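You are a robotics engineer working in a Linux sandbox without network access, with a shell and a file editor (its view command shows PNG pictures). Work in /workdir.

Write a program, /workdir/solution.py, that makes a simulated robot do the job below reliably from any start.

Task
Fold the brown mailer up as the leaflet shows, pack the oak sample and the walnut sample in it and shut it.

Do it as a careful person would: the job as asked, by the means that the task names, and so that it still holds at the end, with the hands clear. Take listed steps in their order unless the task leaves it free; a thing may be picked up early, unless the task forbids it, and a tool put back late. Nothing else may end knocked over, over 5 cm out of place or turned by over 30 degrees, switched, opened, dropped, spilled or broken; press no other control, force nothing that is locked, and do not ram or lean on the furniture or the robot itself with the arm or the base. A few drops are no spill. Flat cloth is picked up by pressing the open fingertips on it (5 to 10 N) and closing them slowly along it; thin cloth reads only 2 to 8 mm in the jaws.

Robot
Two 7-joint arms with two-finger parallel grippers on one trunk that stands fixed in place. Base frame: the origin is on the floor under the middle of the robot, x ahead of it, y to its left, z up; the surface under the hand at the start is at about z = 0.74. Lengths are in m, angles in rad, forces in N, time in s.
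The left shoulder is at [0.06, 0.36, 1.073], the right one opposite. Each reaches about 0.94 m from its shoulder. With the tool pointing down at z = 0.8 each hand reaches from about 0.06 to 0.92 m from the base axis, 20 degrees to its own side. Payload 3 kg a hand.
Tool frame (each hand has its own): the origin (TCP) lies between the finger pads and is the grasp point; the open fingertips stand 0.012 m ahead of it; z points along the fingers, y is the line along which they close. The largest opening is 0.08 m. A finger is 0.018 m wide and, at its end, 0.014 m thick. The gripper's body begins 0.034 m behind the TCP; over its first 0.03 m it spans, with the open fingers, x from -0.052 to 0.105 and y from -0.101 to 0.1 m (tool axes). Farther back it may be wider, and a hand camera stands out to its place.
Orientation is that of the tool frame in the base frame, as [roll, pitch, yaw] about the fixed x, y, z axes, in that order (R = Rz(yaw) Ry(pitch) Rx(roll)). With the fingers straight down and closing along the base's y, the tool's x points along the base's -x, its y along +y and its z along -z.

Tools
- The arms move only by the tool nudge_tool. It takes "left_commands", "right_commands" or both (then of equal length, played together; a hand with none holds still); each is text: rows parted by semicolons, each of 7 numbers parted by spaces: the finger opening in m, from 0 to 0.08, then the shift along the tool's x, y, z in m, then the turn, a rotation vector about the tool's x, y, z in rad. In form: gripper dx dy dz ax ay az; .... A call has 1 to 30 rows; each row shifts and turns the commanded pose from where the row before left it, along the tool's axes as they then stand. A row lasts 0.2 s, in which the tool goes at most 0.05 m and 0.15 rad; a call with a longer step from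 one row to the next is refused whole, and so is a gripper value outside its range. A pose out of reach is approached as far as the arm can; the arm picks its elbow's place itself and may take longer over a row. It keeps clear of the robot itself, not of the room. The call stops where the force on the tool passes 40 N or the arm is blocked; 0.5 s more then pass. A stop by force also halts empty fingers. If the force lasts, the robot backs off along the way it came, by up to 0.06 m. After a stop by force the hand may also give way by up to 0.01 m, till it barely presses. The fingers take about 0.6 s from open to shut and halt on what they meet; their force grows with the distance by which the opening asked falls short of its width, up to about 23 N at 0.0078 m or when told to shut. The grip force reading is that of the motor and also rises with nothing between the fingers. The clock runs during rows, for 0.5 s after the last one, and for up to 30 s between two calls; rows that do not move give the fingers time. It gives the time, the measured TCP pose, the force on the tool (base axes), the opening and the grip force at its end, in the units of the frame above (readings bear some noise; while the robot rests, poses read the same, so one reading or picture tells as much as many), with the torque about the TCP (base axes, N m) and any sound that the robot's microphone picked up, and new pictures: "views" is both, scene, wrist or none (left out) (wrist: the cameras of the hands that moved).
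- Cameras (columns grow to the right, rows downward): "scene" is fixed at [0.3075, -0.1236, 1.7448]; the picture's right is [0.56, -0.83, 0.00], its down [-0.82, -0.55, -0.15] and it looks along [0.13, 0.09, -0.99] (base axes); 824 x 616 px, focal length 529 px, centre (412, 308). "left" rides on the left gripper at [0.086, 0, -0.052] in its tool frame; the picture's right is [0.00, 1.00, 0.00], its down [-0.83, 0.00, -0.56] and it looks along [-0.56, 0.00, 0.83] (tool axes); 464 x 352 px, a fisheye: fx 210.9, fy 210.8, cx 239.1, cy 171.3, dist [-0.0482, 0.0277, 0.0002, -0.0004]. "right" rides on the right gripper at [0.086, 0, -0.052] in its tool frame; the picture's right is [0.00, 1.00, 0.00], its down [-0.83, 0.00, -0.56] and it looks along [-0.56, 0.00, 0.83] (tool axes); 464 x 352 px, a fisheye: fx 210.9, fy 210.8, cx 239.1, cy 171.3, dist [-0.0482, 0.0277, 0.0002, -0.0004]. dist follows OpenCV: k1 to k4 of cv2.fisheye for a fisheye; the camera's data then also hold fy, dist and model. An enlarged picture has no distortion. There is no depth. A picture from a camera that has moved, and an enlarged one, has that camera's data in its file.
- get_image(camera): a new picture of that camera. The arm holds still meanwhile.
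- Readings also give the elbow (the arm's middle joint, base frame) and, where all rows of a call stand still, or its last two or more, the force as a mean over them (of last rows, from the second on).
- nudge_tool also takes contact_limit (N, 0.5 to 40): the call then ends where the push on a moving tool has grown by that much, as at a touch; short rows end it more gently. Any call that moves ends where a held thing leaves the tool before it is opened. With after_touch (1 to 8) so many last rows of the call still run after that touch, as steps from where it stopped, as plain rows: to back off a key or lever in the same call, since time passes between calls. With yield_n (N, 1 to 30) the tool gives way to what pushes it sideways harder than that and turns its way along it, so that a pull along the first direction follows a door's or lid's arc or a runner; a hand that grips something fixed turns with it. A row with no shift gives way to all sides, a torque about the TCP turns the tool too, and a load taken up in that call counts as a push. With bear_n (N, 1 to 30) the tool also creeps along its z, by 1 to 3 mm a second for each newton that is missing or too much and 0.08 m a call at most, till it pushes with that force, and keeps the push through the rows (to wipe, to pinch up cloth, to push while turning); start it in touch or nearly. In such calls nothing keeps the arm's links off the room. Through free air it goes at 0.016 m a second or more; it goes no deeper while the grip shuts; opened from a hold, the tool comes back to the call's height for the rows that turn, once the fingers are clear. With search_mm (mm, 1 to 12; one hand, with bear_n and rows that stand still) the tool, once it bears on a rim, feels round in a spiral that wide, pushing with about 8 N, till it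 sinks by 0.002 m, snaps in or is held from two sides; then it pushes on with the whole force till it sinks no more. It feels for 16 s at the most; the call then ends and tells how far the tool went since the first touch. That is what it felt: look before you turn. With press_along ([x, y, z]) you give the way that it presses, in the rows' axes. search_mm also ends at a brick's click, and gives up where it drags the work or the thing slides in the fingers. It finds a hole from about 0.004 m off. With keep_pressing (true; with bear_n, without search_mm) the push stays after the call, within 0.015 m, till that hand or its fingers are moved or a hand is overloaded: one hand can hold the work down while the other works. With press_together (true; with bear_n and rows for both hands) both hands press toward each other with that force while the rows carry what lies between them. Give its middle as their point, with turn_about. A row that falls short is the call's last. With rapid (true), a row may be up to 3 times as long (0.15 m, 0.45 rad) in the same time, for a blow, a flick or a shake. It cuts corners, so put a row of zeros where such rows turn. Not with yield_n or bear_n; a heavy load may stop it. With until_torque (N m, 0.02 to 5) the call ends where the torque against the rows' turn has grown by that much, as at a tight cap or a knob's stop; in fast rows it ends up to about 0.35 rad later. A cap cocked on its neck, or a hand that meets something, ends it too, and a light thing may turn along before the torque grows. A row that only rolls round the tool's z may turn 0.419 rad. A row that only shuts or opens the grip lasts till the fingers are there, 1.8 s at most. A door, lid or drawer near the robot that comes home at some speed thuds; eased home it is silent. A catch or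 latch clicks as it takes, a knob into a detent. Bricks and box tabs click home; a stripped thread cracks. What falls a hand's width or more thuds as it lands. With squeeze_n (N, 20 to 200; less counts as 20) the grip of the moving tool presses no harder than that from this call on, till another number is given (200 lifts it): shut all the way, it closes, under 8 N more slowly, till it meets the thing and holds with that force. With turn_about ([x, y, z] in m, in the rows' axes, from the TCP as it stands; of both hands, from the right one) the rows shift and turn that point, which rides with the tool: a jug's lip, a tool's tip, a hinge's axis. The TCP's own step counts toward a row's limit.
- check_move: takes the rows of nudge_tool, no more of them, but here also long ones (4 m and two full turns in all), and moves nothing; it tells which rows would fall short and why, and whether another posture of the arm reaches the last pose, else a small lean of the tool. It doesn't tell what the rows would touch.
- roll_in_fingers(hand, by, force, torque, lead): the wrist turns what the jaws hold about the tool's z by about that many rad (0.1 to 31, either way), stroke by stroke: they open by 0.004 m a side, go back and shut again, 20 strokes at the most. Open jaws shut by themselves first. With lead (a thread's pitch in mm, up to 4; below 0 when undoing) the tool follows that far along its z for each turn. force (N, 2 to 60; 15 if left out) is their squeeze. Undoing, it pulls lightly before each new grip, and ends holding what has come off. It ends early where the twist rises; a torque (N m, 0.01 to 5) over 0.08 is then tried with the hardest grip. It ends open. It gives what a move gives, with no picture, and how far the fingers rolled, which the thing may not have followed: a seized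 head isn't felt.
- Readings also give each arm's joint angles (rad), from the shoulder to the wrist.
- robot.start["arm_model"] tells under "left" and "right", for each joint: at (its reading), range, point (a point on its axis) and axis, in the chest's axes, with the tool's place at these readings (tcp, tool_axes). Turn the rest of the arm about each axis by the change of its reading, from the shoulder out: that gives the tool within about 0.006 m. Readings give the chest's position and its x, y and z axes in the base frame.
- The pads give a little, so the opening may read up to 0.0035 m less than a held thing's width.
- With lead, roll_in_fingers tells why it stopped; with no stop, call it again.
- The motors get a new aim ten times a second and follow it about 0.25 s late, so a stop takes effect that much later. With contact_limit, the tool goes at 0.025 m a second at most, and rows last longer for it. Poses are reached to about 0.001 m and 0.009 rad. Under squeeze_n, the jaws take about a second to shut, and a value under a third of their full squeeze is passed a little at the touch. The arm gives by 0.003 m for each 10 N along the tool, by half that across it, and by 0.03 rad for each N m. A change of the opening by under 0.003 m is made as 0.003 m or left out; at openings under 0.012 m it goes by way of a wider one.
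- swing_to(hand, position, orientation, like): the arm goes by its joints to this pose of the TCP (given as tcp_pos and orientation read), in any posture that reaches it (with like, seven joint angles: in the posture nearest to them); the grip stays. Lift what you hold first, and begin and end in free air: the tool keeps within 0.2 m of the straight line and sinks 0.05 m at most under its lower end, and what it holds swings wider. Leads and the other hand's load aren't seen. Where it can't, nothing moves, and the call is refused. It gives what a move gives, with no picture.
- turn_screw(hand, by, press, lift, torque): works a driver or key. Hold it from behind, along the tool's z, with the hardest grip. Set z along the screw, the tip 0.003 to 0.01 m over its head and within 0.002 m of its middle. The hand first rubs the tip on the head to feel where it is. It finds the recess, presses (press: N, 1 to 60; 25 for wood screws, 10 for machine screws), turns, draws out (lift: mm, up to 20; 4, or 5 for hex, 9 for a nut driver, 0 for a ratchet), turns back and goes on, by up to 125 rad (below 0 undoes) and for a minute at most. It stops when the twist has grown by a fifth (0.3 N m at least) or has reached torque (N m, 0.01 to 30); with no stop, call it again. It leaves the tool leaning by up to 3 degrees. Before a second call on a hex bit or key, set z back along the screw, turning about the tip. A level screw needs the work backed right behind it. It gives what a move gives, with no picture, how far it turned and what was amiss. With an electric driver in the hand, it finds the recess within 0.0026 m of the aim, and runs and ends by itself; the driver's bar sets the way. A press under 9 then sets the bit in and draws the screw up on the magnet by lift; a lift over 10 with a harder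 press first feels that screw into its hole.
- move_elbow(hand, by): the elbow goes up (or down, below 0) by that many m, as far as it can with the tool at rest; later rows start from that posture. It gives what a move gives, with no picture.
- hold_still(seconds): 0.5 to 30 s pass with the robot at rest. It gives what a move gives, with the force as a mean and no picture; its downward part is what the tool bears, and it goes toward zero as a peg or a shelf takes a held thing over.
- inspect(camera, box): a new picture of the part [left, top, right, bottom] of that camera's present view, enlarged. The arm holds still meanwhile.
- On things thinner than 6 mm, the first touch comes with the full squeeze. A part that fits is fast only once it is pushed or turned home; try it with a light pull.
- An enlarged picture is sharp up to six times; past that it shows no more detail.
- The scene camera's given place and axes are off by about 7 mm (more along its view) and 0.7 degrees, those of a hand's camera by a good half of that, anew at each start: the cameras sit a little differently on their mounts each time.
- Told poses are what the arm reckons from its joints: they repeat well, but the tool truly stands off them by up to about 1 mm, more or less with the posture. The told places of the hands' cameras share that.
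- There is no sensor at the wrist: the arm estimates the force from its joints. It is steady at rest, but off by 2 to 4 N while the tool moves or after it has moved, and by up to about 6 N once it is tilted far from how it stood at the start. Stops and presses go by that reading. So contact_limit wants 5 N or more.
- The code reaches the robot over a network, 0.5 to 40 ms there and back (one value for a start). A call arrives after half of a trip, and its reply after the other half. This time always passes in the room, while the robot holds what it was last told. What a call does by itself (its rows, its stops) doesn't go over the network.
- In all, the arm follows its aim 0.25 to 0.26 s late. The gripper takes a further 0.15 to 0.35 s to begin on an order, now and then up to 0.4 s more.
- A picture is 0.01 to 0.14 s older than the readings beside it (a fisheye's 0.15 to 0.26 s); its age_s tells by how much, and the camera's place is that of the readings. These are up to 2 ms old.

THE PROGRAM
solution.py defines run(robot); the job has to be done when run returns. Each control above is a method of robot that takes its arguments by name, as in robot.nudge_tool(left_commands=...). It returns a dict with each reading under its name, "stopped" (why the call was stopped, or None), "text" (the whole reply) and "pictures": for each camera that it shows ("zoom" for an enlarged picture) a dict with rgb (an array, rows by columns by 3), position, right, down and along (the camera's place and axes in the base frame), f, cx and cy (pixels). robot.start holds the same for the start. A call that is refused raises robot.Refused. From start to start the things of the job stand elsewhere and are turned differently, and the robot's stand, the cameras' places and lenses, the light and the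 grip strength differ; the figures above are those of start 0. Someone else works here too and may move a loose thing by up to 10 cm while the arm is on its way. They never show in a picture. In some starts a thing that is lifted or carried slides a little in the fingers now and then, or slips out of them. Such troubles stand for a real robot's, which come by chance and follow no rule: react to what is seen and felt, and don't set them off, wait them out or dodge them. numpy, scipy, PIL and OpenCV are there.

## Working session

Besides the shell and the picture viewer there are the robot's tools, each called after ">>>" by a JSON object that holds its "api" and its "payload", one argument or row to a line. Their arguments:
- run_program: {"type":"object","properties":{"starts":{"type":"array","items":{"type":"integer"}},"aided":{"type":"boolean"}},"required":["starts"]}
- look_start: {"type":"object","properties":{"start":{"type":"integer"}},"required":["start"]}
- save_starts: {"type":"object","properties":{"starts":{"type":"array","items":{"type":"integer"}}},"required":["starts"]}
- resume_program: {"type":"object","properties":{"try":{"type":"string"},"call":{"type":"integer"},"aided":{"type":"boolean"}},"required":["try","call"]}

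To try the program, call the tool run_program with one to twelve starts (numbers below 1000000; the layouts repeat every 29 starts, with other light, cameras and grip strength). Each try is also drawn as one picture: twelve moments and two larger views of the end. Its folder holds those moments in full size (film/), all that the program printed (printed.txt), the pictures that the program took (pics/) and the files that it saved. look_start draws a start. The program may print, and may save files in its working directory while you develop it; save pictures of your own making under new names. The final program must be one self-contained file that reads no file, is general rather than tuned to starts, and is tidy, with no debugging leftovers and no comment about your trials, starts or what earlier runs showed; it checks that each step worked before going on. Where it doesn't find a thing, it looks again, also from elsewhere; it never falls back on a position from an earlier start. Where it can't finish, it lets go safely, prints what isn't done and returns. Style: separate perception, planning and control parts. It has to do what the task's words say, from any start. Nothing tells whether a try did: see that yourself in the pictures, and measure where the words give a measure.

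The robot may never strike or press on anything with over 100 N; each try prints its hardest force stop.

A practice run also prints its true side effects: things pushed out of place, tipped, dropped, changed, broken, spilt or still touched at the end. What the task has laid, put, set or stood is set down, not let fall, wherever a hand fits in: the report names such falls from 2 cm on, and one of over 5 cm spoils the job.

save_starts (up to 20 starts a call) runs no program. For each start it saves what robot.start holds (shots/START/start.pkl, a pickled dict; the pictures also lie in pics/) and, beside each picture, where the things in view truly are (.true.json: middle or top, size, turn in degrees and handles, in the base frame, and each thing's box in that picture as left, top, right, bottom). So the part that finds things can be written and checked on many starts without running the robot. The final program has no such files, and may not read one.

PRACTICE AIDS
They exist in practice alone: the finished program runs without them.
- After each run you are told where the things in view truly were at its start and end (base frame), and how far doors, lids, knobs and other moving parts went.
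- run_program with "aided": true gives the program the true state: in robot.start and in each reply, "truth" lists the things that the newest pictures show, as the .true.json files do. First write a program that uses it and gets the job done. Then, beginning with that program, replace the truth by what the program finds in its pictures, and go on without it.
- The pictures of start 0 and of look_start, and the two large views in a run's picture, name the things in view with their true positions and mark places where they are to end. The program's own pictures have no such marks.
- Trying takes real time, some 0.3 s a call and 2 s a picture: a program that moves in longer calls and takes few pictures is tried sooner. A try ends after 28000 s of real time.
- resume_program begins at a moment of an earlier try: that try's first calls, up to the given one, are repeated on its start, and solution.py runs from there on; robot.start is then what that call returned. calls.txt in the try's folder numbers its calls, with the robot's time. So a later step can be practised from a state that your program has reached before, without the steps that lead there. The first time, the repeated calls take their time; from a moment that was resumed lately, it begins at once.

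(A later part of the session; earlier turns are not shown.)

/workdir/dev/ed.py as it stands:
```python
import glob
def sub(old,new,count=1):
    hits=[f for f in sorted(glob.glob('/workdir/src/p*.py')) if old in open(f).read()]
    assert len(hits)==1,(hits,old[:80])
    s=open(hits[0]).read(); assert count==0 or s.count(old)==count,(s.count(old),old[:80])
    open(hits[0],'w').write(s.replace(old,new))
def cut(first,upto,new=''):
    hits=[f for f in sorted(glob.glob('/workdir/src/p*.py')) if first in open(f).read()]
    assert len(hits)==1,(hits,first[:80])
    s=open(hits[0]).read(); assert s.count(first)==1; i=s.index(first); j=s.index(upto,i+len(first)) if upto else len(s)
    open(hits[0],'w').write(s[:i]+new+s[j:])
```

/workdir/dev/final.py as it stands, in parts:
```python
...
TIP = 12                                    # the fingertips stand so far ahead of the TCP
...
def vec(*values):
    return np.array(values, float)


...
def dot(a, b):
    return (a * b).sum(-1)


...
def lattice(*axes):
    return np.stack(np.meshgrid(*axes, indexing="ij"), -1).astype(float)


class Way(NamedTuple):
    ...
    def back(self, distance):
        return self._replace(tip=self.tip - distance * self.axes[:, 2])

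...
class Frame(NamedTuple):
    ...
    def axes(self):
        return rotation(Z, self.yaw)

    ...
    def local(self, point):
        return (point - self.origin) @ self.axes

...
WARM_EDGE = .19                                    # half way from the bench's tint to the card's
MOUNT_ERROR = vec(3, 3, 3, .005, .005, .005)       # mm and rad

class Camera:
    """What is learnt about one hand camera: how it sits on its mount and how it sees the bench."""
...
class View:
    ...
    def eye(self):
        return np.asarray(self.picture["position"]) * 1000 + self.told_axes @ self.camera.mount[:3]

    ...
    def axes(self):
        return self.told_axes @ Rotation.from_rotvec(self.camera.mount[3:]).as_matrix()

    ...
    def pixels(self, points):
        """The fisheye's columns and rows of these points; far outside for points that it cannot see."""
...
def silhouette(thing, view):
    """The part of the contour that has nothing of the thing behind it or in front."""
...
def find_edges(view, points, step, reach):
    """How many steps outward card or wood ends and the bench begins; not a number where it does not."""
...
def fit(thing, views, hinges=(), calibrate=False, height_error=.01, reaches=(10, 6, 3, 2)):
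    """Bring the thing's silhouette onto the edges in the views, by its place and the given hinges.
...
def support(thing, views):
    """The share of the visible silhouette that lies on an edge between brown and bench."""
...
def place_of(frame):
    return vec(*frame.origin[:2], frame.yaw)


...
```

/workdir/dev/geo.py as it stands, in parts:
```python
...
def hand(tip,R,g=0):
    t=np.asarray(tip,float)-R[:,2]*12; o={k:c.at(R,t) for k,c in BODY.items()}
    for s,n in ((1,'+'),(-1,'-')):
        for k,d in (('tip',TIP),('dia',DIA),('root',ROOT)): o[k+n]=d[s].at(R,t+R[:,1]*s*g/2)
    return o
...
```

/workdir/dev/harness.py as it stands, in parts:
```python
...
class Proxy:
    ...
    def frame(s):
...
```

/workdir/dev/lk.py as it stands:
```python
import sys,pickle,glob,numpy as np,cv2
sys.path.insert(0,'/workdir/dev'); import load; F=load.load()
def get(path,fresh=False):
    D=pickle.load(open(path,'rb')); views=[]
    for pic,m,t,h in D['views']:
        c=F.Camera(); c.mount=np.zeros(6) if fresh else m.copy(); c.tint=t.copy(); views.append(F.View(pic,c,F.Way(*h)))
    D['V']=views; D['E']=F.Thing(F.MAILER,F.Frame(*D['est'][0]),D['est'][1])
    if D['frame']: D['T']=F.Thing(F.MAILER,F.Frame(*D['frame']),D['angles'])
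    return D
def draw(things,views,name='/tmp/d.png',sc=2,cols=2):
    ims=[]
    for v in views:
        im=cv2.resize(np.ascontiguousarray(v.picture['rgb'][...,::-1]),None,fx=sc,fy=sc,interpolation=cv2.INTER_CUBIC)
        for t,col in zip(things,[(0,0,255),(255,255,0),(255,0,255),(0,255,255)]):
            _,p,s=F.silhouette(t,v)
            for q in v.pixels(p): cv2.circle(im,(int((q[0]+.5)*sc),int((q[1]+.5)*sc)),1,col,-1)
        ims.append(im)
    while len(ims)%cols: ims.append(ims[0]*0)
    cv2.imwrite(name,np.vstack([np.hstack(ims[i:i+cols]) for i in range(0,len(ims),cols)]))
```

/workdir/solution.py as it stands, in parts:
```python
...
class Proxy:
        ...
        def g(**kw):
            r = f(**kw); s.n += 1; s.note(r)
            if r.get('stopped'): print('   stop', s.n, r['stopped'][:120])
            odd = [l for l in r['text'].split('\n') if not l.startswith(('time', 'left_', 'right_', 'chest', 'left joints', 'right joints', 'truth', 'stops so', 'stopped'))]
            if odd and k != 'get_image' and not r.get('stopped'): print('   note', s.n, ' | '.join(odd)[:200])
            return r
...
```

>>> {"api": "resume_program", "payload": {
  "try": "087_start11",
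  "call": 88,
  "aided": true
}}

```text
start 11: the program ran to its end; ended at 541 s after 231 calls; force stops 1, the hardest at 40 N; side effects: none; picture: runs/088_start11/film.png
truly, at the start (base frame, m): brown mailer middle [0.595, 0.181, 0.741], turned 25.0 degrees; oak sample middle [0.459, -0.056, 0.748], turned -164.0 degrees; brown mailer inside top [0.594, 0.184, 0.743], turned 25.0 degrees; walnut sample middle [0.655, -0.041, 0.748], turned -11.0 degrees; end bracket middle [0.575, -0.288, 0.757], turned 5.0 degrees; brown mailer left front ear middle [0.528, 0.054, 0.741], turned to -0.0 degrees (shut 90.0, open 0.0); brown mailer lid middle [0.522, 0.337, 0.741], turned to -0.0 degrees (shut 90.0, open 0.0); chain link middle [0.463, -0.375, 0.757], turned 0.0 degrees; brown mailer back wall middle [0.558, 0.26, 0.741], turned to -0.0 degrees (shut 90.0, open 0.0); brown mailer right lid wing middle [0.616, 0.382, 0.741], turned to 0.0 degrees (shut 90.0, open 0.0); brown mailer tuck flap middle [0.487, 0.411, 0.741], turned to -0.0 degrees (shut 90.0, open 0.0); brown mailer right back ear middle [0.663, 0.307, 0.741], turned to 0.0 degrees (shut 90.0, open 0.0); brown mailer left lid wing middle [0.427, 0.293, 0.741], turned to 0.0 degrees (shut 90.0, open 0.0); brown mailer left back ear middle [0.455, 0.209, 0.741], turned to 0.0 degrees (shut 90.0, open 0.0); brown mailer left inner wall middle [0.422, 0.099, 0.741], turned to 0.0 degrees (shut 90.0, open 0.0); brown mailer left wall top middle [0.452, 0.114, 0.741], turned to 0.0 degrees (shut 90.0, open 0.0)
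truly, at the end (base frame, m): brown mailer middle [0.521, 0.06, 0.742], turned -92.0 degrees; oak sample middle [0.419, -0.221, 0.748], turned -163.0 degrees; brown mailer inside top [0.525, 0.06, 0.743], turned -92.0 degrees; walnut sample middle [0.743, -0.033, 0.748], turned -11.0 degrees; brown mailer tuck flap middle [0.585, 0.057, 0.938], turned to 2.2 degrees (shut 90.0, open 0.0); brown mailer right lid wing middle [0.583, -0.047, 0.857], turned to 0.1 degrees (shut 90.0, open 0.0); brown mailer left lid wing middle [0.592, 0.161, 0.857], turned to 0.0 degrees (shut 90.0, open 0.0); brown mailer lid middle [0.588, 0.057, 0.856], turned to 12.1 degrees (shut 90.0, open 0.0); brown mailer right front ear middle [0.478, -0.03, 0.776], turned to 87.0 degrees (shut 90.0, open 0.0); brown mailer right back ear middle [0.555, -0.035, 0.775], turned to 81.2 degrees (shut 90.0, open 0.0); brown mailer left front ear middle [0.486, 0.153, 0.776], turned to 85.6 degrees (shut 90.0, open 0.0); brown mailer right inner wall middle [0.513, -0.131, 0.741], turned to 0.3 degrees (shut 90.0, open 0.0); brown mailer right wall top middle [0.514, -0.098, 0.742], turned to -0.3 degrees (shut 90.0, open 0.0); brown mailer left inner wall middle [0.528, 0.251, 0.742], turned to 0.2 degrees (shut 90.0, open 0.0); brown mailer right outer wall middle [0.516, -0.064, 0.742], turned to 0.0 degrees (shut 90.0, open 0.0); brown mailer left back ear middle [0.562, 0.152, 0.775], turned to 81.9 degrees (shut 90.0, open 0.0)
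truly, parts that move: brown mailer left front ear turns from 90 (shut) to 0 (open) degrees: -0 at the start, -10.3 to 148.4 on the way, 85.6 at the end; brown mailer lid turns from 90 (shut) to 0 (open) degrees: -0 at the start, -0 to 27.7 on the way, 12.1 at the end; brown mailer back wall turns from 90 (shut) to 0 (open) degrees: -0 at the start, -0 to 142.4 on the way, 79.1 at the end; brown mailer right lid wing turns from 90 (shut) to 0 (open) degrees: 0 at the start, 0 to 0.1 on the way, 0.1 at the end; brown mailer tuck flap turns from 90 (shut) to 0 (open) degrees: -0 at the start, -19.2 to 42.8 on the way, 2.2 at the end; brown mailer right back ear turns from 90 (shut) to 0 (open) degrees: 0 at the start, -13.2 to 139.2 on the way, 81.2 at the end; brown mailer left lid wing turns from 90 (shut) to 0 (open) degrees: 0 at the start, 0 to 0 on the way, 0 at the end; brown mailer left back ear turns from 90 (shut) to 0 (open) degrees: 0 at the start, -13.2 to 140.3 on the way, 81.9 at the end
True at [481.7 138.2 -84.9] err [ 0.4 -1.6 -0.1] -0.0 | fw=82 tf=15
   follow 189 True sup 0.89 err [-0.9 -0.5 -0.1] -0.4
   follow 209 True sup 0.91 err [ 0.2 -0.9 -0.1] -0.3
   read back wall 85 true 84.6 (old)
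   follow 209 True sup 0.91 err [ 0.2 -0.9 -0.1] -0.3
fold the back wall n209 t344 real647 True at [481.4 139.  -84.8] err [ 0.2 -0.9 -0.1] -0.3 | bw=85 fw=82 lid=13 tf=2
   follow 214 True sup 0.91 err [-0.4 -1.1 -0.1] -0.2
   follow 223 True sup 0.78 err [ 0.8 -2.1 -0.1] -0.1
   follow 229 True sup 0.73 err [ 1.3 -2.1 -0.1] -0.0
   follow 243 True sup 0.62 err [ 1.  -4.6 -0.1] 1.4
   read right back ear 83 true 81.2 
   read right front ear 83 true 87.0 
   follow 243 True sup 0.63 err [ 1.  -4.7 -0.1] 1.5
fold the right ears n243 t416 real781 True at [514.6  58.1 -90.1] err [ 1.  -4.7 -0.1] 1.5 | bw=78 fw=79 lid=12 rbe=81 rfe=87 tf=2
   follow 249 True sup 0.72 err [-0.3 -2.8 -0.1] -0.4
   follow 263 True sup 0.68 err [ 0.4 -1.8 -0.1] -0.3
   read left back ear 83 true 81.9 
   read left front ear 83 true 85.6 
   follow 263 True sup 0.68 err [ 0.4 -1.8 -0.1] -0.3
fold the left ears n263 t464 real850 True at [518.8  59.6 -92.7] err [ 0.4 -1.8 -0.1] -0.3 | bw=79 fw=80 lbe=82 lfe=86 lid=12 rbe=81 rfe=87 tf=2
   (fit sup 0.52)
   follow 269 False sup 0.48 err [ 0.4 -1.9 -0.1] -0.5
Could not roll the right wall in: the mailer has moved
   read right outer wall 0 true 0.0 
   read right wall top 0 true -0.3 
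   read right inner wall 0 true 0.3 
   (fit sup 0.52)
   follow 283 False sup 0.50 err [-0.2 -2.1 -0.1] -0.1
Could not roll the right wall in: the mailer has moved
   read right outer wall 0 true 0.0 
   read right wall top -0 true -0.3 
   read right inner wall 0 true 0.3 
   (fit sup 0.52)
   follow 297 False sup 0.51 err [-0.3 -2.2 -0.1] -0.0
Could not roll the right wall in: the mailer has moved
   read right outer wall 0 true 0.0 
   read right wall top -0 true -0.3 
   read right inner wall 0 true 0.3 
   (fit sup 0.52)
   follow 311 False sup 0.50 err [-0.4 -2.1 -0.1] -0.1
Could not roll the right wall in: the mailer has moved
   read right outer wall 0 true 0.0 
   read right wall top -0 true -0.3 
   read right inner wall 0 true 0.3 
roll the right wall in n319 t540 real938 False at [518.5  60.5 -92.3] err [-0.3 -2.1 -0.1] 0.0 | bw=79 fw=77 lbe=82 lfe=86 lid=12 rbe=81 rfe=87 tf=2
Not done: roll the right wall in; roll the left wall in; pack the first sample; pack the second sample; fold the right wing; fold the left wing; shut the lid
```

```bash
cd /workdir; head -40 runs/088_start11/printed.txt | cut -c1-200; python3 - <<'EOF'
import sys; sys.path.insert(0,'/workdir/dev')
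from lk import *
D=get('runs/088_start11/look_269.pkl'); D2=get('runs/088_start11/look_243.pkl')
draw([D['E'],D['T']],D['V'],'/tmp/a.png');draw([D2['E'],D2['T']],D2['V'],'/tmp/b.png')
cv2.imwrite('/tmp/d.png',np.vstack([cv2.imread('/tmp/a.png'),cv2.imread('/tmp/b.png')]))
print(D['E'].angles,D['angles'],F.support(D['T'],D['V']),F.support(D2['T'],D2['V']))
EOF
```

```text
   follow 94 True sup 0.86 err [-4.4 -0.1 -0.1] -0.6
   follow 111 True sup 0.90 err [-1.5 -2.7 -0.1] -0.6
lay the blank in place n123 t170 real275 True at [476.4 141.8 -87.4] err [-0.4 -1.4 -0.1] 0.1 | 
   follow 130 True sup 0.77 err [ 1.4 -3.1 -0.1] -1.1
   stop 136 stopped in row 22 (left hand): the force on the tool passed its limit at 40 N (the readings are from after the stop); th
Could not fold the front wall: stopped in row 22 (left hand): the force on the tool passed its limit at 40 N (the readings are from after the stop); the commanded pose is now the measured one
   read front wall 0 true 13.3 
   follow 151 True sup 0.75 err [ 1.1 -3.2 -0.1] -1.0
   follow 166 True sup 0.96 err [ 0.5 -2.6 -0.1] 0.0
   read front wall 86 true 82.3 
   follow 166 True sup 0.96 err [ 0.4 -1.9 -0.1] -0.0
fold the front wall n166 t250 real437 True at [481.3 139.8 -85.7] err [ 0.4 -1.9 -0.1] -0.0 | fw=82
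   follow 172 True sup 0.89 err [-3.  -0.9 -0.1] -0.9
   follow 183 True sup 0.97 err [ 0.4 -1.6 -0.1] -0.0
   read tuck flap 17 true 15.2 
   follow 183 True sup 0.97 err [ 0.4 -1.6 -0.1] -0.0
raise the tuck flap's edge n183 t278 real489 True at [481.7 138.2 -84.9] err [ 0.4 -1.6 -0.1] -0.0 | fw=82 tf=15
   follow 189 True sup 0.89 err [-0.9 -0.5 -0.1] -0.4
   follow 209 True sup 0.91 err [ 0.2 -0.9 -0.1] -0.3
   read back wall 85 true 84.6 (old)
   follow 209 True sup 0.91 err [ 0.2 -0.9 -0.1] -0.3
fold the back wall n209 t344 real647 True at [481.4 139.  -84.8] err [ 0.2 -0.9 -0.1] -0.3 | bw=85 fw=82 lid=13 tf=2
   follow 214 True sup 0.91 err [-0.4 -1.1 -0.1] -0.2
   follow 223 True sup 0.78 err [ 0.8 -2.1 -0.1] -0.1
   follow 229 True sup 0.73 err [ 1.3 -2.1 -0.1] -0.0
   follow 243 True sup 0.62 err [ 1.  -4.6 -0.1] 1.4
   read right back ear 83 true 81.2 
   read right front ear 83 true 87.0 
   follow 243 True sup 0.63 err [ 1.  -4.7 -0.1] 1.5
fold the right ears n243 t416 real781 True at [514.6  58.1 -90.1] err [ 1.  -4.7 -0.1] 1.5 | bw=78 fw=79 lid=12 rbe=81 rfe=87 tf=2
   follow 249 True sup 0.72 err [-0.3 -2.8 -0.1] -0.4
   follow 263 True sup 0.68 err [ 0.4 -1.8 -0.1] -0.3
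   read left back ear 83 true 81.9 
   read left front ear 83 true 85.6 
   follow 263 True sup 0.68 err [ 0.4 -1.8 -0.1] -0.3
fold the left ears n263 t464 real850 True at [518.8  59.6 -92.7] err [ 0.4 -1.8 -0.1] -0.3 | bw=79 fw=80 lbe=82 lfe=86 lid=12 rbe=81 rfe=87 tf=2
   (fit sup 0.52)
   follow 269 False sup 0.48 err [ 0.4 -1.9 -0.1] -0.5
Could not roll the right wall in: the mailer has moved
   read right outer wall 0 true 0.0 
{'front wall': 82.3, 'tuck flap': 2, 'lid': 13, 'back wall': 85, 'right back ear': 81.2, 'right front ear': 87.0, 'left back ear': 81.9, 'left front ear': 85.6} {'left front ear': 85.6, 'lid': 12.1, 'back wall': 79.1, 'right wing': 0.1, 'tuck flap': 2.2, 'right back ear': 81.2, 'left wing': 0.0, 'left back ear': 81.9, 'left inner wall': 0.2, 'left wall top': -0.3, 'right outer wall': 0.0, 'left outer wall': 0.0, 'right wall top': -0.3, 'front wall': 76.8, 'right inner wall': 0.3, 'right front ear': 87.0} 0.9086294416243654 0.8992042440318302
```

View /tmp/d.png

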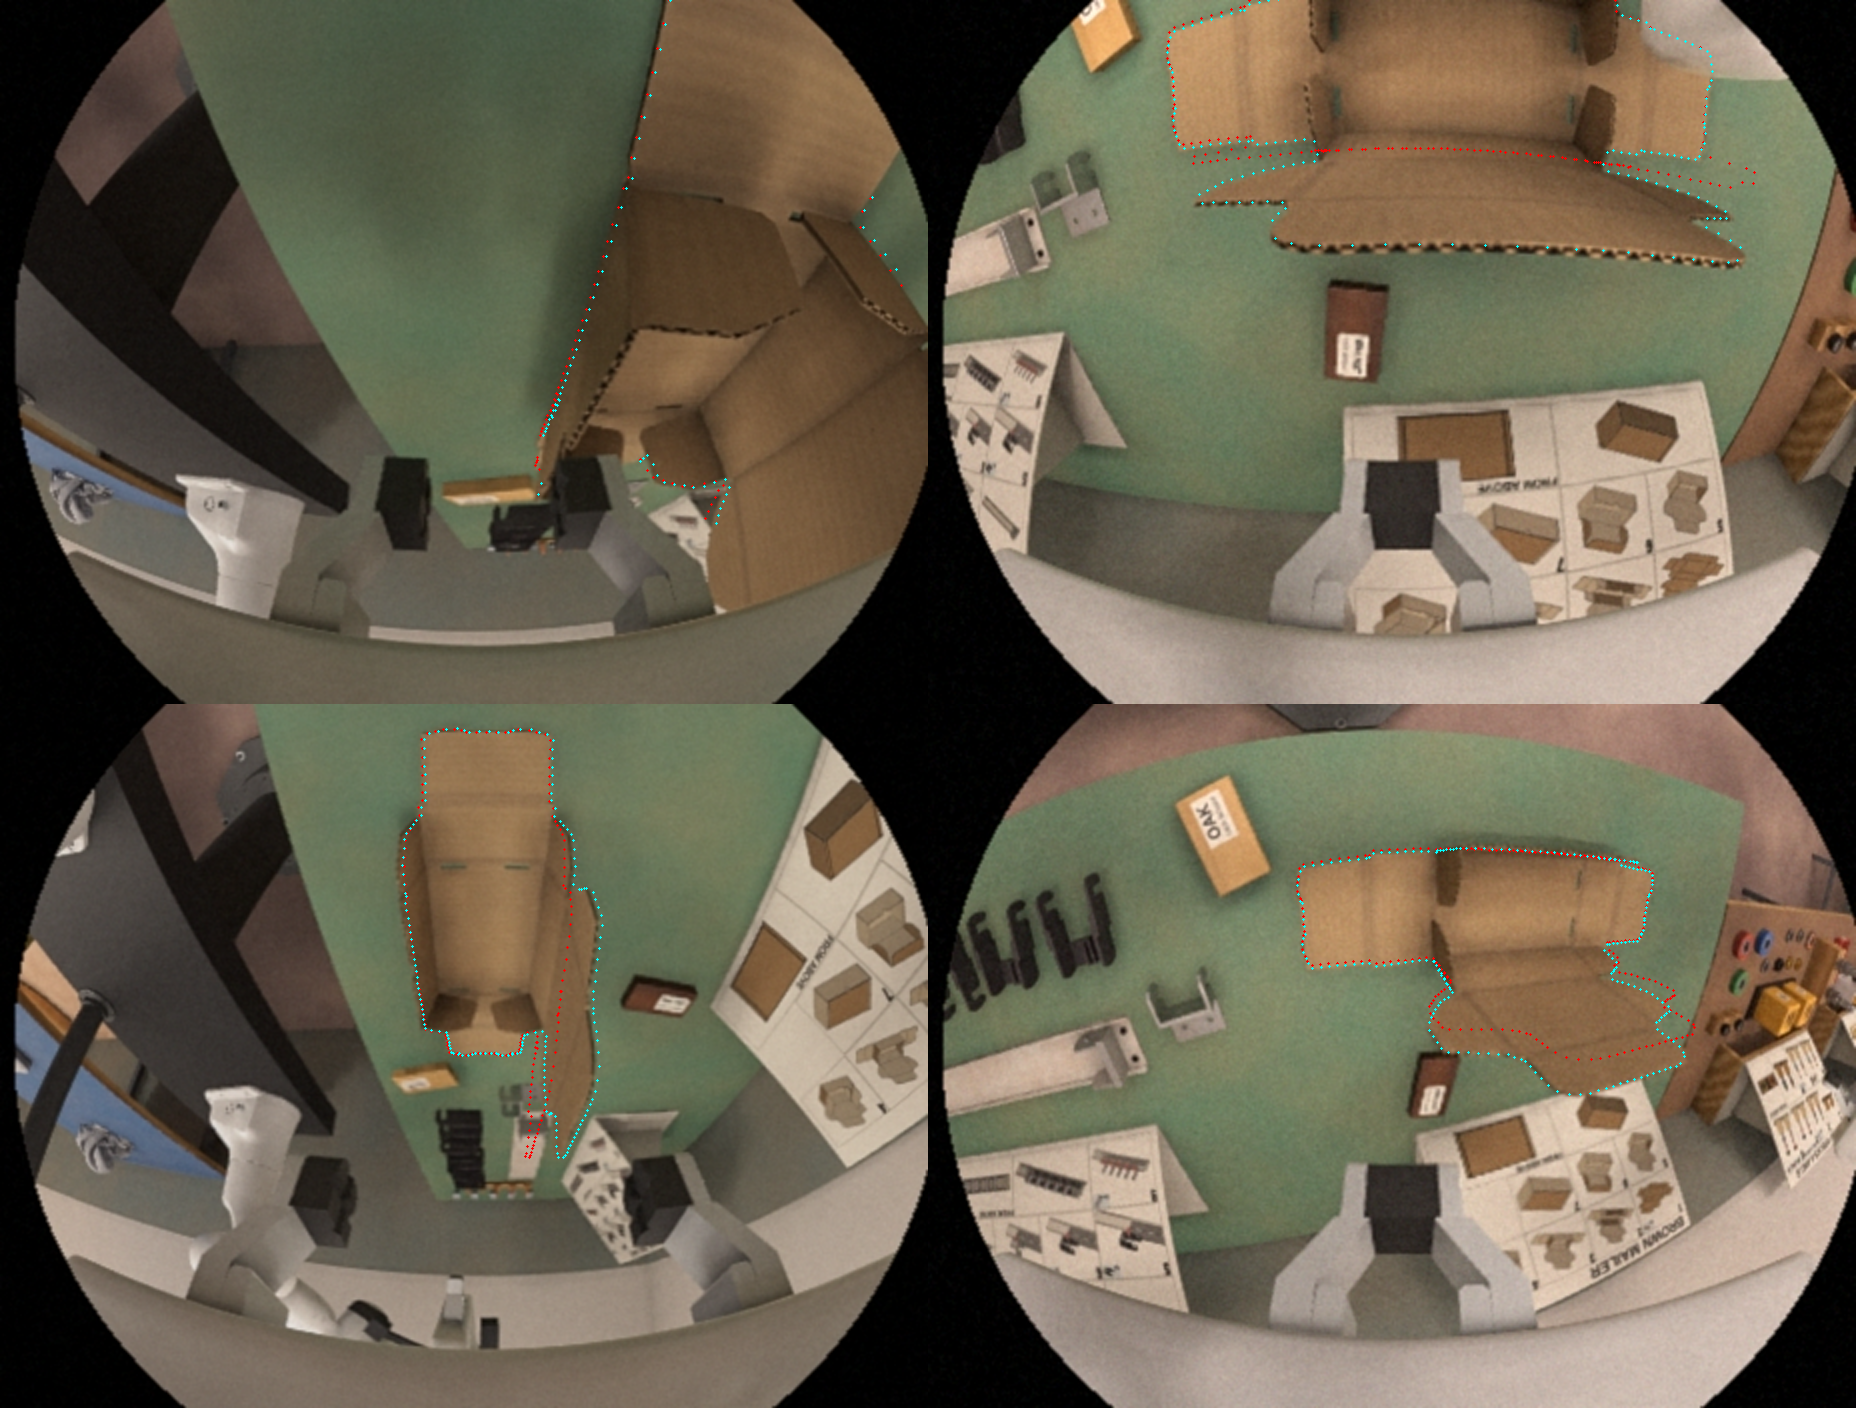

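```bash
cd /workdir; cat > /tmp/ba.py <<'EOF'
import sys; sys.path.insert(0,'/workdir/dev')
from lk import *
files=sorted(glob.glob('runs/087_start11/look_0[0-4]*.pkl'))+sorted(glob.glob('runs/088_start11/look_*.pkl'))
cams=[F.Camera(),F.Camera()]; data=[]
for f in files:
    D=get(f)
    if len(D['V'])!=2 or 'T' not in D or D['n']>265: continue
    for c,v in zip(cams,D['V']): c.mount=v.camera.mount; c.tint=v.camera.tint; v.camera=c
    data.append(D)
print([c.mount*(1,1,1,1e3,1e3,1e3) for c in cams])
for ci,c in enumerate(cams):
  for reach in (8,4,3,2):
    R=[];M=[];tag=[]
    for D in data:
        v=D['V'][ci]; _,p,s=F.silhouette(D['T'],v); m=F.find_edges(v,p,s,reach); g=s/F.dot(s,s)[:,None]; ok=np.isfinite(m)
        ray=(p-v.eye)@v.axes; 
        rad=(p-v.eye)-np.outer(ray[:,2],v.axes[:,2]); 
        r=np.c_[-g@v.axes,-np.cross(p-v.eye,g)@v.axes,np.ones(len(p)),1/np.linalg.norm(s,axis=1),F.dot(rad,g)*ray[:,2]/np.linalg.norm(ray,axis=1)]
        R.append(r[ok]);M.append(m[ok]);tag+=[D['n']]*ok.sum()
    R=np.vstack(R);M=np.concatenate(M);tag=np.array(tag)
    w=1/(1+(M/(.35*reach))**2)
    d=np.linalg.solve(R[:,:6].T*w@R[:,:6],R[:,:6].T@(w*M)); c.mount=c.mount+d
  print('cam',ci,c.mount*(1,1,1,1e3,1e3,1e3),'rms',np.sqrt((M**2).mean()),'mean',M.mean())
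  print('with extras',np.linalg.solve(R.T*w@R,R.T@(w*M))*(1,1,1,1e3,1e3,1e3,1,1,1e3))
  print(' '.join('%d:%.1f/%.1f'%(n,M[tag==n].mean(),M[tag==n].std()) for n in np.unique(tag)))
for D in data:
    t=F.fit(D['T'],D['V']); print(D['n'],D['T'].frame.local(t.frame.origin)[:2],'%.2f'%(t.frame.yaw-D['T'].frame.yaw),'%.2f'%F.support(t,D['V']),end=' | ')
EOF
python3 /tmp/ba.py
```

```text
[array([-3.51,  3.97,  4.27, -9.48, -0.71, -5.34]), array([ 4.17,  5.  , -0.31,  6.27,  1.61, -0.62])]
cam 0 [ -2.06   3.46   4.88 -13.1   -3.69  -5.33] rms 0.5489468436855187 mean 0.07917122415582094
with extras [ 0.11  0.02 -0.51 -0.06 -0.49  0.01  0.15 -0.18  2.17]
6:0.3/0.3 14:0.1/0.4 20:0.2/0.3 24:0.1/0.6 28:-0.1/0.8 34:0.2/0.3 39:0.2/0.4 44:0.2/0.3 94:-0.0/0.2 105:0.3/0.3 111:0.3/0.6 123:0.2/0.3 130:-0.2/0.4 144:0.2/0.3 151:-0.1/0.6 166:0.0/0.4 172:0.4/1.1 183:0.1/0.5 189:0.1/0.6 209:-0.1/0.4 214:-0.2/0.4 223:-0.1/0.4 229:-0.3/0.7 243:0.0/1.3 249:-0.6/0.8 263:0.2/0.5
cam 1 [-0.15  4.    1.17  3.18  6.01  3.42] rms 0.6800508946723115 mean 0.3387191962286342
with extras [ 0.01 -0.39 -0.27 -0.94 -0.19 -0.08  0.29  0.03 -2.22]
6:0.4/0.5 14:0.3/0.4 20:0.4/0.7 24:0.7/0.5 28:-0.0/0.7 34:0.4/0.5 39:0.3/0.4 44:0.4/0.5 94:0.7/0.9 105:0.4/0.5 111:-1.2/0.8 123:0.5/0.6 130:1.9/0.6 144:0.5/0.6 151:2.0/0.4 166:0.2/0.4 172:0.1/0.4 183:0.3/0.4 189:0.1/0.5 209:0.0/0.5 214:0.4/0.6 223:0.2/0.4 229:0.3/0.5 243:0.6/0.7 249:0.3/0.4 263:0.3/0.6
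6 [-0.53  0.48] 0.02 0.96 | 14 [0.39 0.4 ] 0.02 0.97 | 20 [-0.48  0.19] -0.03 0.96 | 24 [-1.15  0.14] 0.10 0.95 | 28 [-2.04  0.12] 0.01 0.95 | 34 [ 0.28 -0.15] 0.10 0.97 | 39 [-0.52  0.62] 0.06 0.97 | 44 [-0.81  0.57] 0.02 0.96 | 94 [-1.53 -0.24] -0.27 0.85 | 105 [-0.53 -0.26] -0.10 0.95 | 111 [-1.29 -1.14] -0.45 0.91 | 123 [ 0.11 -0.13] -0.04 0.97 | 130 [ 0.71 -1.15] -0.32 0.81 | 144 [-0.1  -0.23] -0.06 0.97 | 151 [ 0.56 -1.13] -0.26 0.78 | 166 [ 0.41 -0.24] -0.04 0.96 | 172 [-0.8   0.94] -0.27 0.89 | 183 [ 0.65 -0.74] 0.09 0.97 | 189 [-0.03  0.5 ] -0.26 0.91 | 209 [0.03 0.08] -0.19 0.91 | 214 [-0.32 -0.33] -0.26 0.93 | 223 [ 0.32 -0.59] 0.01 0.95 | 229 [0.76 0.1 ] 0.22 0.76 | 243 [ 2.21 -1.52] 0.25 0.93 | 249 [ 0.78 -0.42] 0.05 0.85 | 263 [-0.14 -0.36] -0.09 0.93 | 
```

```bash
cd /workdir; cat >> /tmp/ba.py <<'EOF'
print()
for D in data:
    print(D['n'],*[((np.array(v.picture['position'])*1e3-v.hand.tip)@v.hand.axes, F.Rotation.from_matrix(v.hand.axes.T@v.told_axes).as_rotvec()*1e3, round(v.hand.gap,1)) for v in D['V']])
ims=[]
for D in (data[0],data[2],data[8],data[12]):
  for v in D['V']:
    G=F.lattice([9],np.arange(-75,75,1/6),np.arange(8,-48,-1/6))[0].transpose(1,0,2)
    v.behind_gripper=lambda p:np.zeros(p.shape[:-1],bool)
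    px=v.pixels(v.hand.tip+G@v.hand.axes.T).astype(np.float32); im=cv2.remap(np.ascontiguousarray(v.picture['rgb'][...,::-1]),px,None,cv2.INTER_CUBIC)
    for y in (-v.hand.gap/2-14,-v.hand.gap/2,0,v.hand.gap/2,v.hand.gap/2+14): cv2.line(im,(int((y+75)*6),0),(int((y+75)*6),30),(80,80,255),1)
    for z in range(-40,1,10): cv2.line(im,(0,(8-z)*6),(40,(8-z)*6),(80,80,255),1)
    cv2.line(im,(0,48),(900,48),(80,80,255),1)
    ims.append(im)
cv2.imwrite('/tmp/d.png',np.vstack([np.hstack(ims[i:i+2]) for i in range(0,8,2)]))
EOF
python3 /tmp/ba.py | tail -26 | sed 's/array//g'
```

```text
6 (([ 86.87,  -0.64, -63.68]), ([-468.9 , -468.83, 1518.1 ]), 79.9) (([ 87.74,  -2.01, -63.87]), ([-469.38, -468.5 , 1518.77]), 79.9)
14 (([ 86.7 ,  -0.73, -64.07]), ([-468.36, -466.47, 1520.16]), 0.0) (([ 87.46,  -2.14, -64.17]), ([-468.22, -466.86, 1519.15]), 79.9)
20 (([ 87.3 ,  -0.73, -63.9 ]), ([-469.35, -468.06, 1519.49]), 0.0) (([ 87.19,  -2.3 , -64.27]), ([-469.22, -466.9 , 1518.93]), 79.9)
24 (([ 86.07,  -0.75, -64.25]), ([-468.64, -465.21, 1519.31]), 79.5) (([ 88.9 ,  -0.28, -63.84]), ([-468.09, -469.54, 1518.37]), 79.9)
28 (([ 85.57,   0.23, -63.73]), ([-467.07, -467.54, 1519.07]), 79.5) (([ 87.47,   2.21, -64.31]), ([-466.4 , -469.93, 1518.87]), 79.9)
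34 (([ 87.34,  -0.69, -63.97]), ([-467.76, -467.28, 1519.04]), 79.5) (([ 87.45,  -1.94, -64.16]), ([-468.47, -467.59, 1519.97]), 79.9)
39 (([ 86.88,  -0.56, -63.74]), ([-468.42, -467.15, 1519.92]), 79.5) (([ 87.31,  -2.08, -63.79]), ([-468.87, -466.9 , 1518.89]), 79.9)
44 (([ 86.94,  -0.96, -63.61]), ([-469.39, -466.69, 1520.01]), 79.5) (([ 87.43,  -2.17, -63.9 ]), ([-468.46, -467.67, 1519.72]), 79.9)
94 (([ 85.88,  -0.75, -63.93]), ([-467.87, -467.89, 1518.87]), 0.0) (([ 87.83,   1.9 , -64.38]), ([-467.25, -469.78, 1518.5 ]), 0.0)
105 (([ 86.99,  -0.59, -63.88]), ([-468.98, -465.94, 1519.55]), 0.0) (([ 87.19,  -2.31, -63.73]), ([-468.96, -466.71, 1518.16]), 0.0)
111 (([ 86.46,  -0.98, -63.89]), ([-470.38, -467.85, 1520.07]), 0.0) (([ 86.14,   2.32, -64.16]), ([-466.96, -466.61, 1519.16]), 0.0)
123 (([ 87.08,  -0.72, -63.49]), ([-469.53, -468.68, 1519.26]), 0.0) (([ 87.39,  -2.63, -63.62]), ([-469.66, -466.44, 1518.48]), 0.0)
130 (([ 86.62,  -0.84, -63.59]), ([-468.88, -466.9 , 1518.48]), 0.0) (([ 88.51,   1.27, -64.2 ]), ([-468.61, -468.93, 1517.36]), 0.0)
144 (([ 87.03,  -0.69, -63.74]), ([-469.37, -465.88, 1519.93]), 0.0) (([ 87.28,  -2.09, -63.69]), ([-469.47, -467.04, 1519.74]), 0.0)
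151 (([ 86.73,  -0.64, -63.6 ]), ([-467.24, -468.01, 1517.87]), 0.0) (([ 88.46,   1.33, -64.27]), ([-467.88, -469.33, 1518.49]), 0.0)
166 (([ 86.89,  -1.04, -63.49]), ([-468.68, -467.56, 1518.61]), 0.0) (([ 88.2 ,   1.12, -64.57]), ([-468.35, -468.69, 1520.35]), 0.0)
172 (([ 85.7 ,  -0.82, -63.95]), ([-468.17, -465.46, 1519.22]), 0.0) (([ 88.05,   0.96, -65.01]), ([-470.14, -469.66, 1518.89]), 59.9)
183 (([ 85.69,  -0.65, -64.01]), ([-468.34, -465.93, 1520.1 ]), 0.0) (([ 88.35,   1.16, -65.01]), ([-468.3 , -469.7 , 1517.75]), 59.9)
189 (([ 85.8 ,  -0.67, -63.8 ]), ([-467.57, -467.34, 1520.65]), 35.9) (([ 88.18,   1.34, -64.84]), ([-469.92, -468.65, 1518.51]), 69.9)
209 (([ 86.82,  -0.56, -63.44]), ([-468.4 , -467.41, 1520.11]), 0.0) (([ 88.15,   1.05, -64.93]), ([-468.22, -467.56, 1518.31]), 69.9)
214 (([ 86.69,  -0.45, -63.42]), ([-468.35, -467.55, 1519.87]), 0.0) (([ 88.49,   1.05, -64.67]), ([-468.49, -468.28, 1518.61]), 35.9)
223 (([ 86.69,  -0.45, -63.42]), ([-468.37, -467.54, 1519.97]), 0.0) (([ 88.38,   1.05, -64.29]), ([-468.46, -470.36, 1518.99]), 35.9)
229 (([ 85.68,  -0.32, -63.82]), ([-466.9 , -466.56, 1520.53]), 69.6) (([ 88.1 ,   0.7 , -65.45]), ([-468.72, -467.67, 1518.32]), 71.8)
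243 (([ 85.73,  -0.5 , -63.53]), ([-467.05, -466.27, 1520.68]), 69.6) (([ 87.36,  -2.  , -64.93]), ([-469.9 , -467.61, 1519.26]), 0.0)
249 (([ 86.16,  -0.36, -63.39]), ([-467.09, -467.15, 1520.32]), 72.5) (([ 88.13,   0.96, -65.24]), ([-467.77, -467.87, 1518.65]), 69.6)
263 (([ 87.1 ,  -0.66, -64.01]), ([-469.14, -467.04, 1519.71]), 0.0) (([ 88.29,   0.85, -65.09]), ([-468.61, -467.84, 1517.89]), 69.6)
```

View /tmp/d.png

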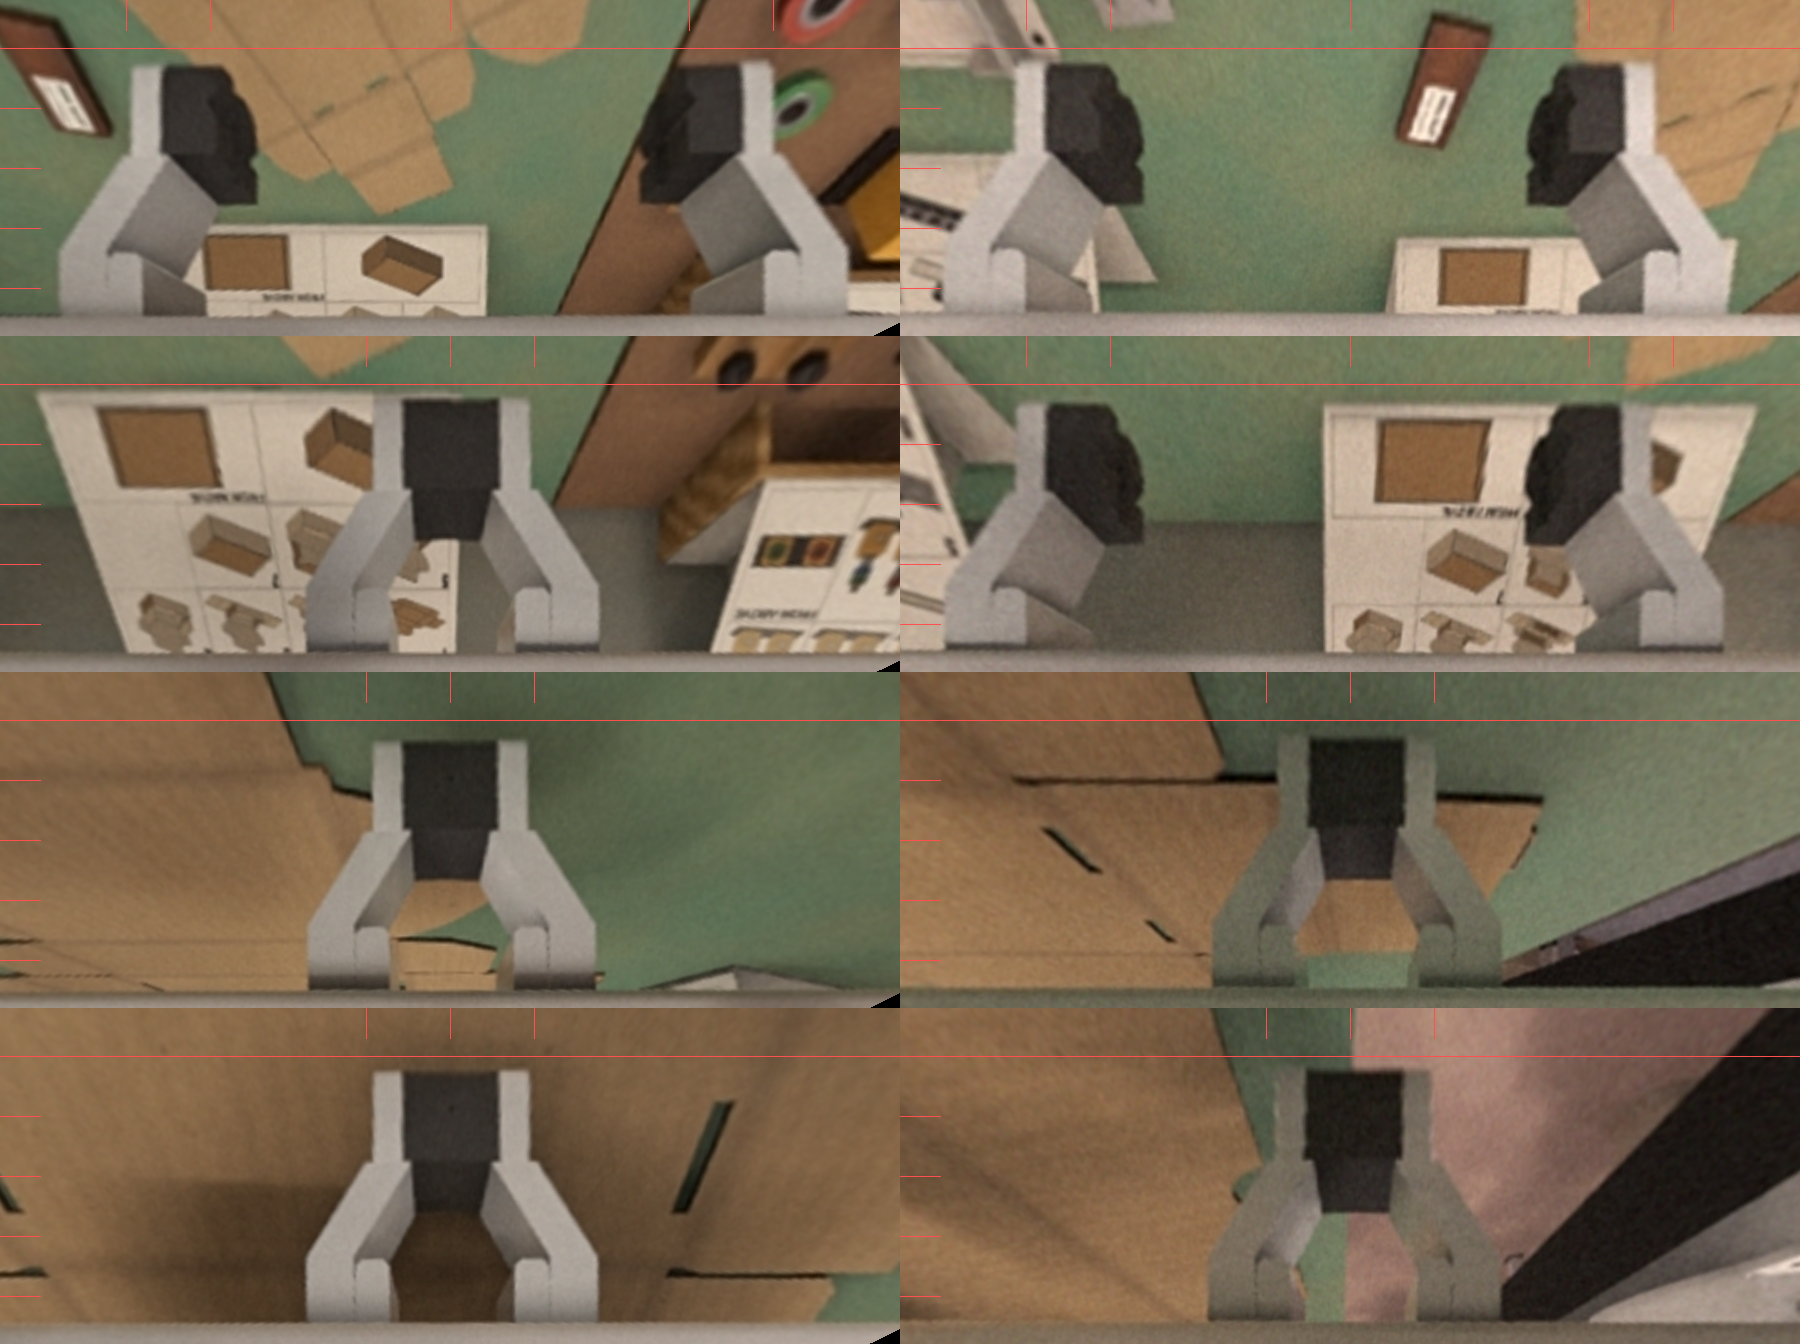

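```bash
cd /workdir; python3 - <<'EOF'
import sys; sys.path.insert(0,'/workdir/dev')
from ed import *
sub('''        return np.asarray(self.picture["position"]) * 1000 + self.told_axes @ self.camera.mount[:3]''','''        return self.hand.back(TIP).tip + self.hand.axes @ CAMERA_PLACE + self.told_axes @ self.camera.mount[:3]''')
sub('''MOUNT_ERROR =''','''CAMERA_PLACE = vec(86, 0, -52)                     # in the tool's frame
MOUNT_ERROR =''')
EOF
python3 /tmp/ba.py | head -8 | sed 's/array//g'
```

```text
[([-3.51,  3.97,  4.27, -9.48, -0.71, -5.34]), ([ 4.17,  5.  , -0.31,  6.27,  1.61, -0.62])]
cam 0 [ -2.48   3.31   4.71 -11.63  -4.2   -5.36] rms 0.5620001334315168 mean 0.08654465416282095
with extras [ 0.1  -0.08 -0.44 -0.23 -0.33 -0.13  0.07  0.04  1.08]
6:0.2/0.3 14:0.1/0.4 20:0.1/0.4 24:0.1/0.7 28:0.0/0.9 34:0.1/0.3 39:0.1/0.4 44:0.2/0.3 94:0.2/0.2 105:0.2/0.3 111:0.3/0.6 123:0.2/0.3 130:-0.3/0.4 144:0.2/0.3 151:-0.2/0.4 166:-0.0/0.4 172:0.9/1.0 183:0.1/0.5 189:0.2/0.6 209:-0.0/0.5 214:-0.1/0.4 223:-0.1/0.4 229:-0.3/0.5 243:0.1/1.3 249:-0.6/1.0 263:0.2/0.5
cam 1 [1.46 3.01 0.18 3.88 2.77 3.71] rms 0.47340024064783287 mean 0.1617695163157711
with extras [ 0.01 -0.22 -0.88 -0.68  0.15 -0.14  0.19 -0.1   2.66]
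6:0.3/0.2 14:0.1/0.3 20:0.2/0.3 24:0.2/0.2 28:-0.1/0.3 34:0.2/0.4 39:0.1/0.3 44:0.3/0.2 94:0.3/0.6 105:0.3/0.3 111:0.3/0.9 123:0.3/0.3 130:1.6/0.8 144:0.4/0.3 151:1.8/0.3 166:0.0/0.4 172:-0.3/0.4 183:0.2/0.5 189:-0.1/0.4 209:-0.1/0.5 214:0.3/0.7 223:0.0/0.3 229:-0.1/0.4 243:0.3/0.5 249:-0.2/0.2 263:0.1/0.5
6 [-0.37  0.53] 0.01 0.96 | 14 [0.28 0.55] -0.00 0.97 | 20 [0.05 0.42] -0.02 0.97 | 24 [-0.74  0.91] 0.16 0.95 | 28 [-1.38  0.96] 0.07 0.95 | 34 [ 0.57 -0.2 ] 0.08 0.97 | 39 [-0.53  0.62] 0.05 0.97 | 44 [-0.46  0.87] 0.03 0.97 | 94 [-0.98  0.14] -0.20 0.85 | 105 [-0.64  0.07] -0.08 0.95 | 111 [-0.52 -0.38] -0.35 0.91 | 123 [-0.35  0.17] -0.01 0.97 | 130 [ 0.14 -1.  ] -0.40 0.81 | 144 [-0.46 -0.06] -0.03 0.97 | 151 [ 0.44 -0.95] -0.36 0.78 | 166 [-0.09  0.6 ] -0.11 0.96 | 172 [-1.77  0.88] -0.40 0.90 | 183 [-0.4  -0.05] 0.06 0.97 | 189 [-0.62  0.7 ] -0.29 0.91 | 209 [-0.13  0.47] -0.22 0.91 | 214 [-0.25 -0.28] -0.30 0.93 | 223 [ 0.14 -0.03] 0.01 0.95 | 229 [ 0.17 -0.  ] 0.12 0.75 | 243 [ 0.33 -1.67] 0.26 0.93 | 249 [ 0.37 -0.57] 0.07 0.84 | 263 [-0.35 -0.09] -0.16 0.93 | 
```

```bash
cd /workdir; cat >> /tmp/ba.py <<'EOF'
ds={D['n']:D for D in data}
draw([ds[130]['T']],ds[130]['V'],'/tmp/a.png');draw([ds[172]['T']],ds[172]['V'],'/tmp/b.png')
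cv2.imwrite('/tmp/d.png',np.vstack([cv2.imread('/tmp/a.png'),cv2.imread('/tmp/b.png')]))
for n in (123,130,144,151,166,172): print(n,F.place_of(ds[n]['T'].frame),ds[n]['truth']['brown mailer'])
EOF
python3 /tmp/ba.py | tail -6
```

```text
123 [477.81 141.43 -87.45] {'name': 'brown mailer', 'centre': [0.478, 0.141, 0.742], 'size': [0.186, 0.113, 0.003], 'yaw': -87.0, 'tilt': 0, 'foot_top_z': [0.74, 0.743], 'n': 123}
130 [477.83 141.47 -87.43] {'name': 'brown mailer', 'centre': [0.478, 0.141, 0.742], 'size': [0.186, 0.113, 0.003], 'yaw': -87.0, 'tilt': 0, 'foot_top_z': [0.74, 0.743], 'n': 130}
144 [481.95 141.03 -86.17] {'name': 'brown mailer', 'centre': [0.482, 0.141, 0.741], 'size': [0.186, 0.113, 0.003], 'yaw': -86.0, 'tilt': 0, 'foot_top_z': [0.74, 0.743], 'n': 144}
151 [481.98 141.04 -86.16] {'name': 'brown mailer', 'centre': [0.482, 0.141, 0.741], 'size': [0.186, 0.113, 0.003], 'yaw': -86.0, 'tilt': 0, 'foot_top_z': [0.74, 0.743], 'n': 151}
166 [483.1  140.29 -85.68] {'name': 'brown mailer', 'centre': [0.483, 0.14, 0.742], 'size': [0.186, 0.113, 0.003], 'yaw': -86.0, 'tilt': 0, 'foot_top_z': [0.74, 0.743], 'n': 166}
172 [483.06 140.24 -85.7 ] {'name': 'brown mailer', 'centre': [0.483, 0.14, 0.742], 'size': [0.186, 0.113, 0.003], 'yaw': -86.0, 'tilt': 0, 'foot_top_z': [0.74, 0.743], 'n': 172}
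```

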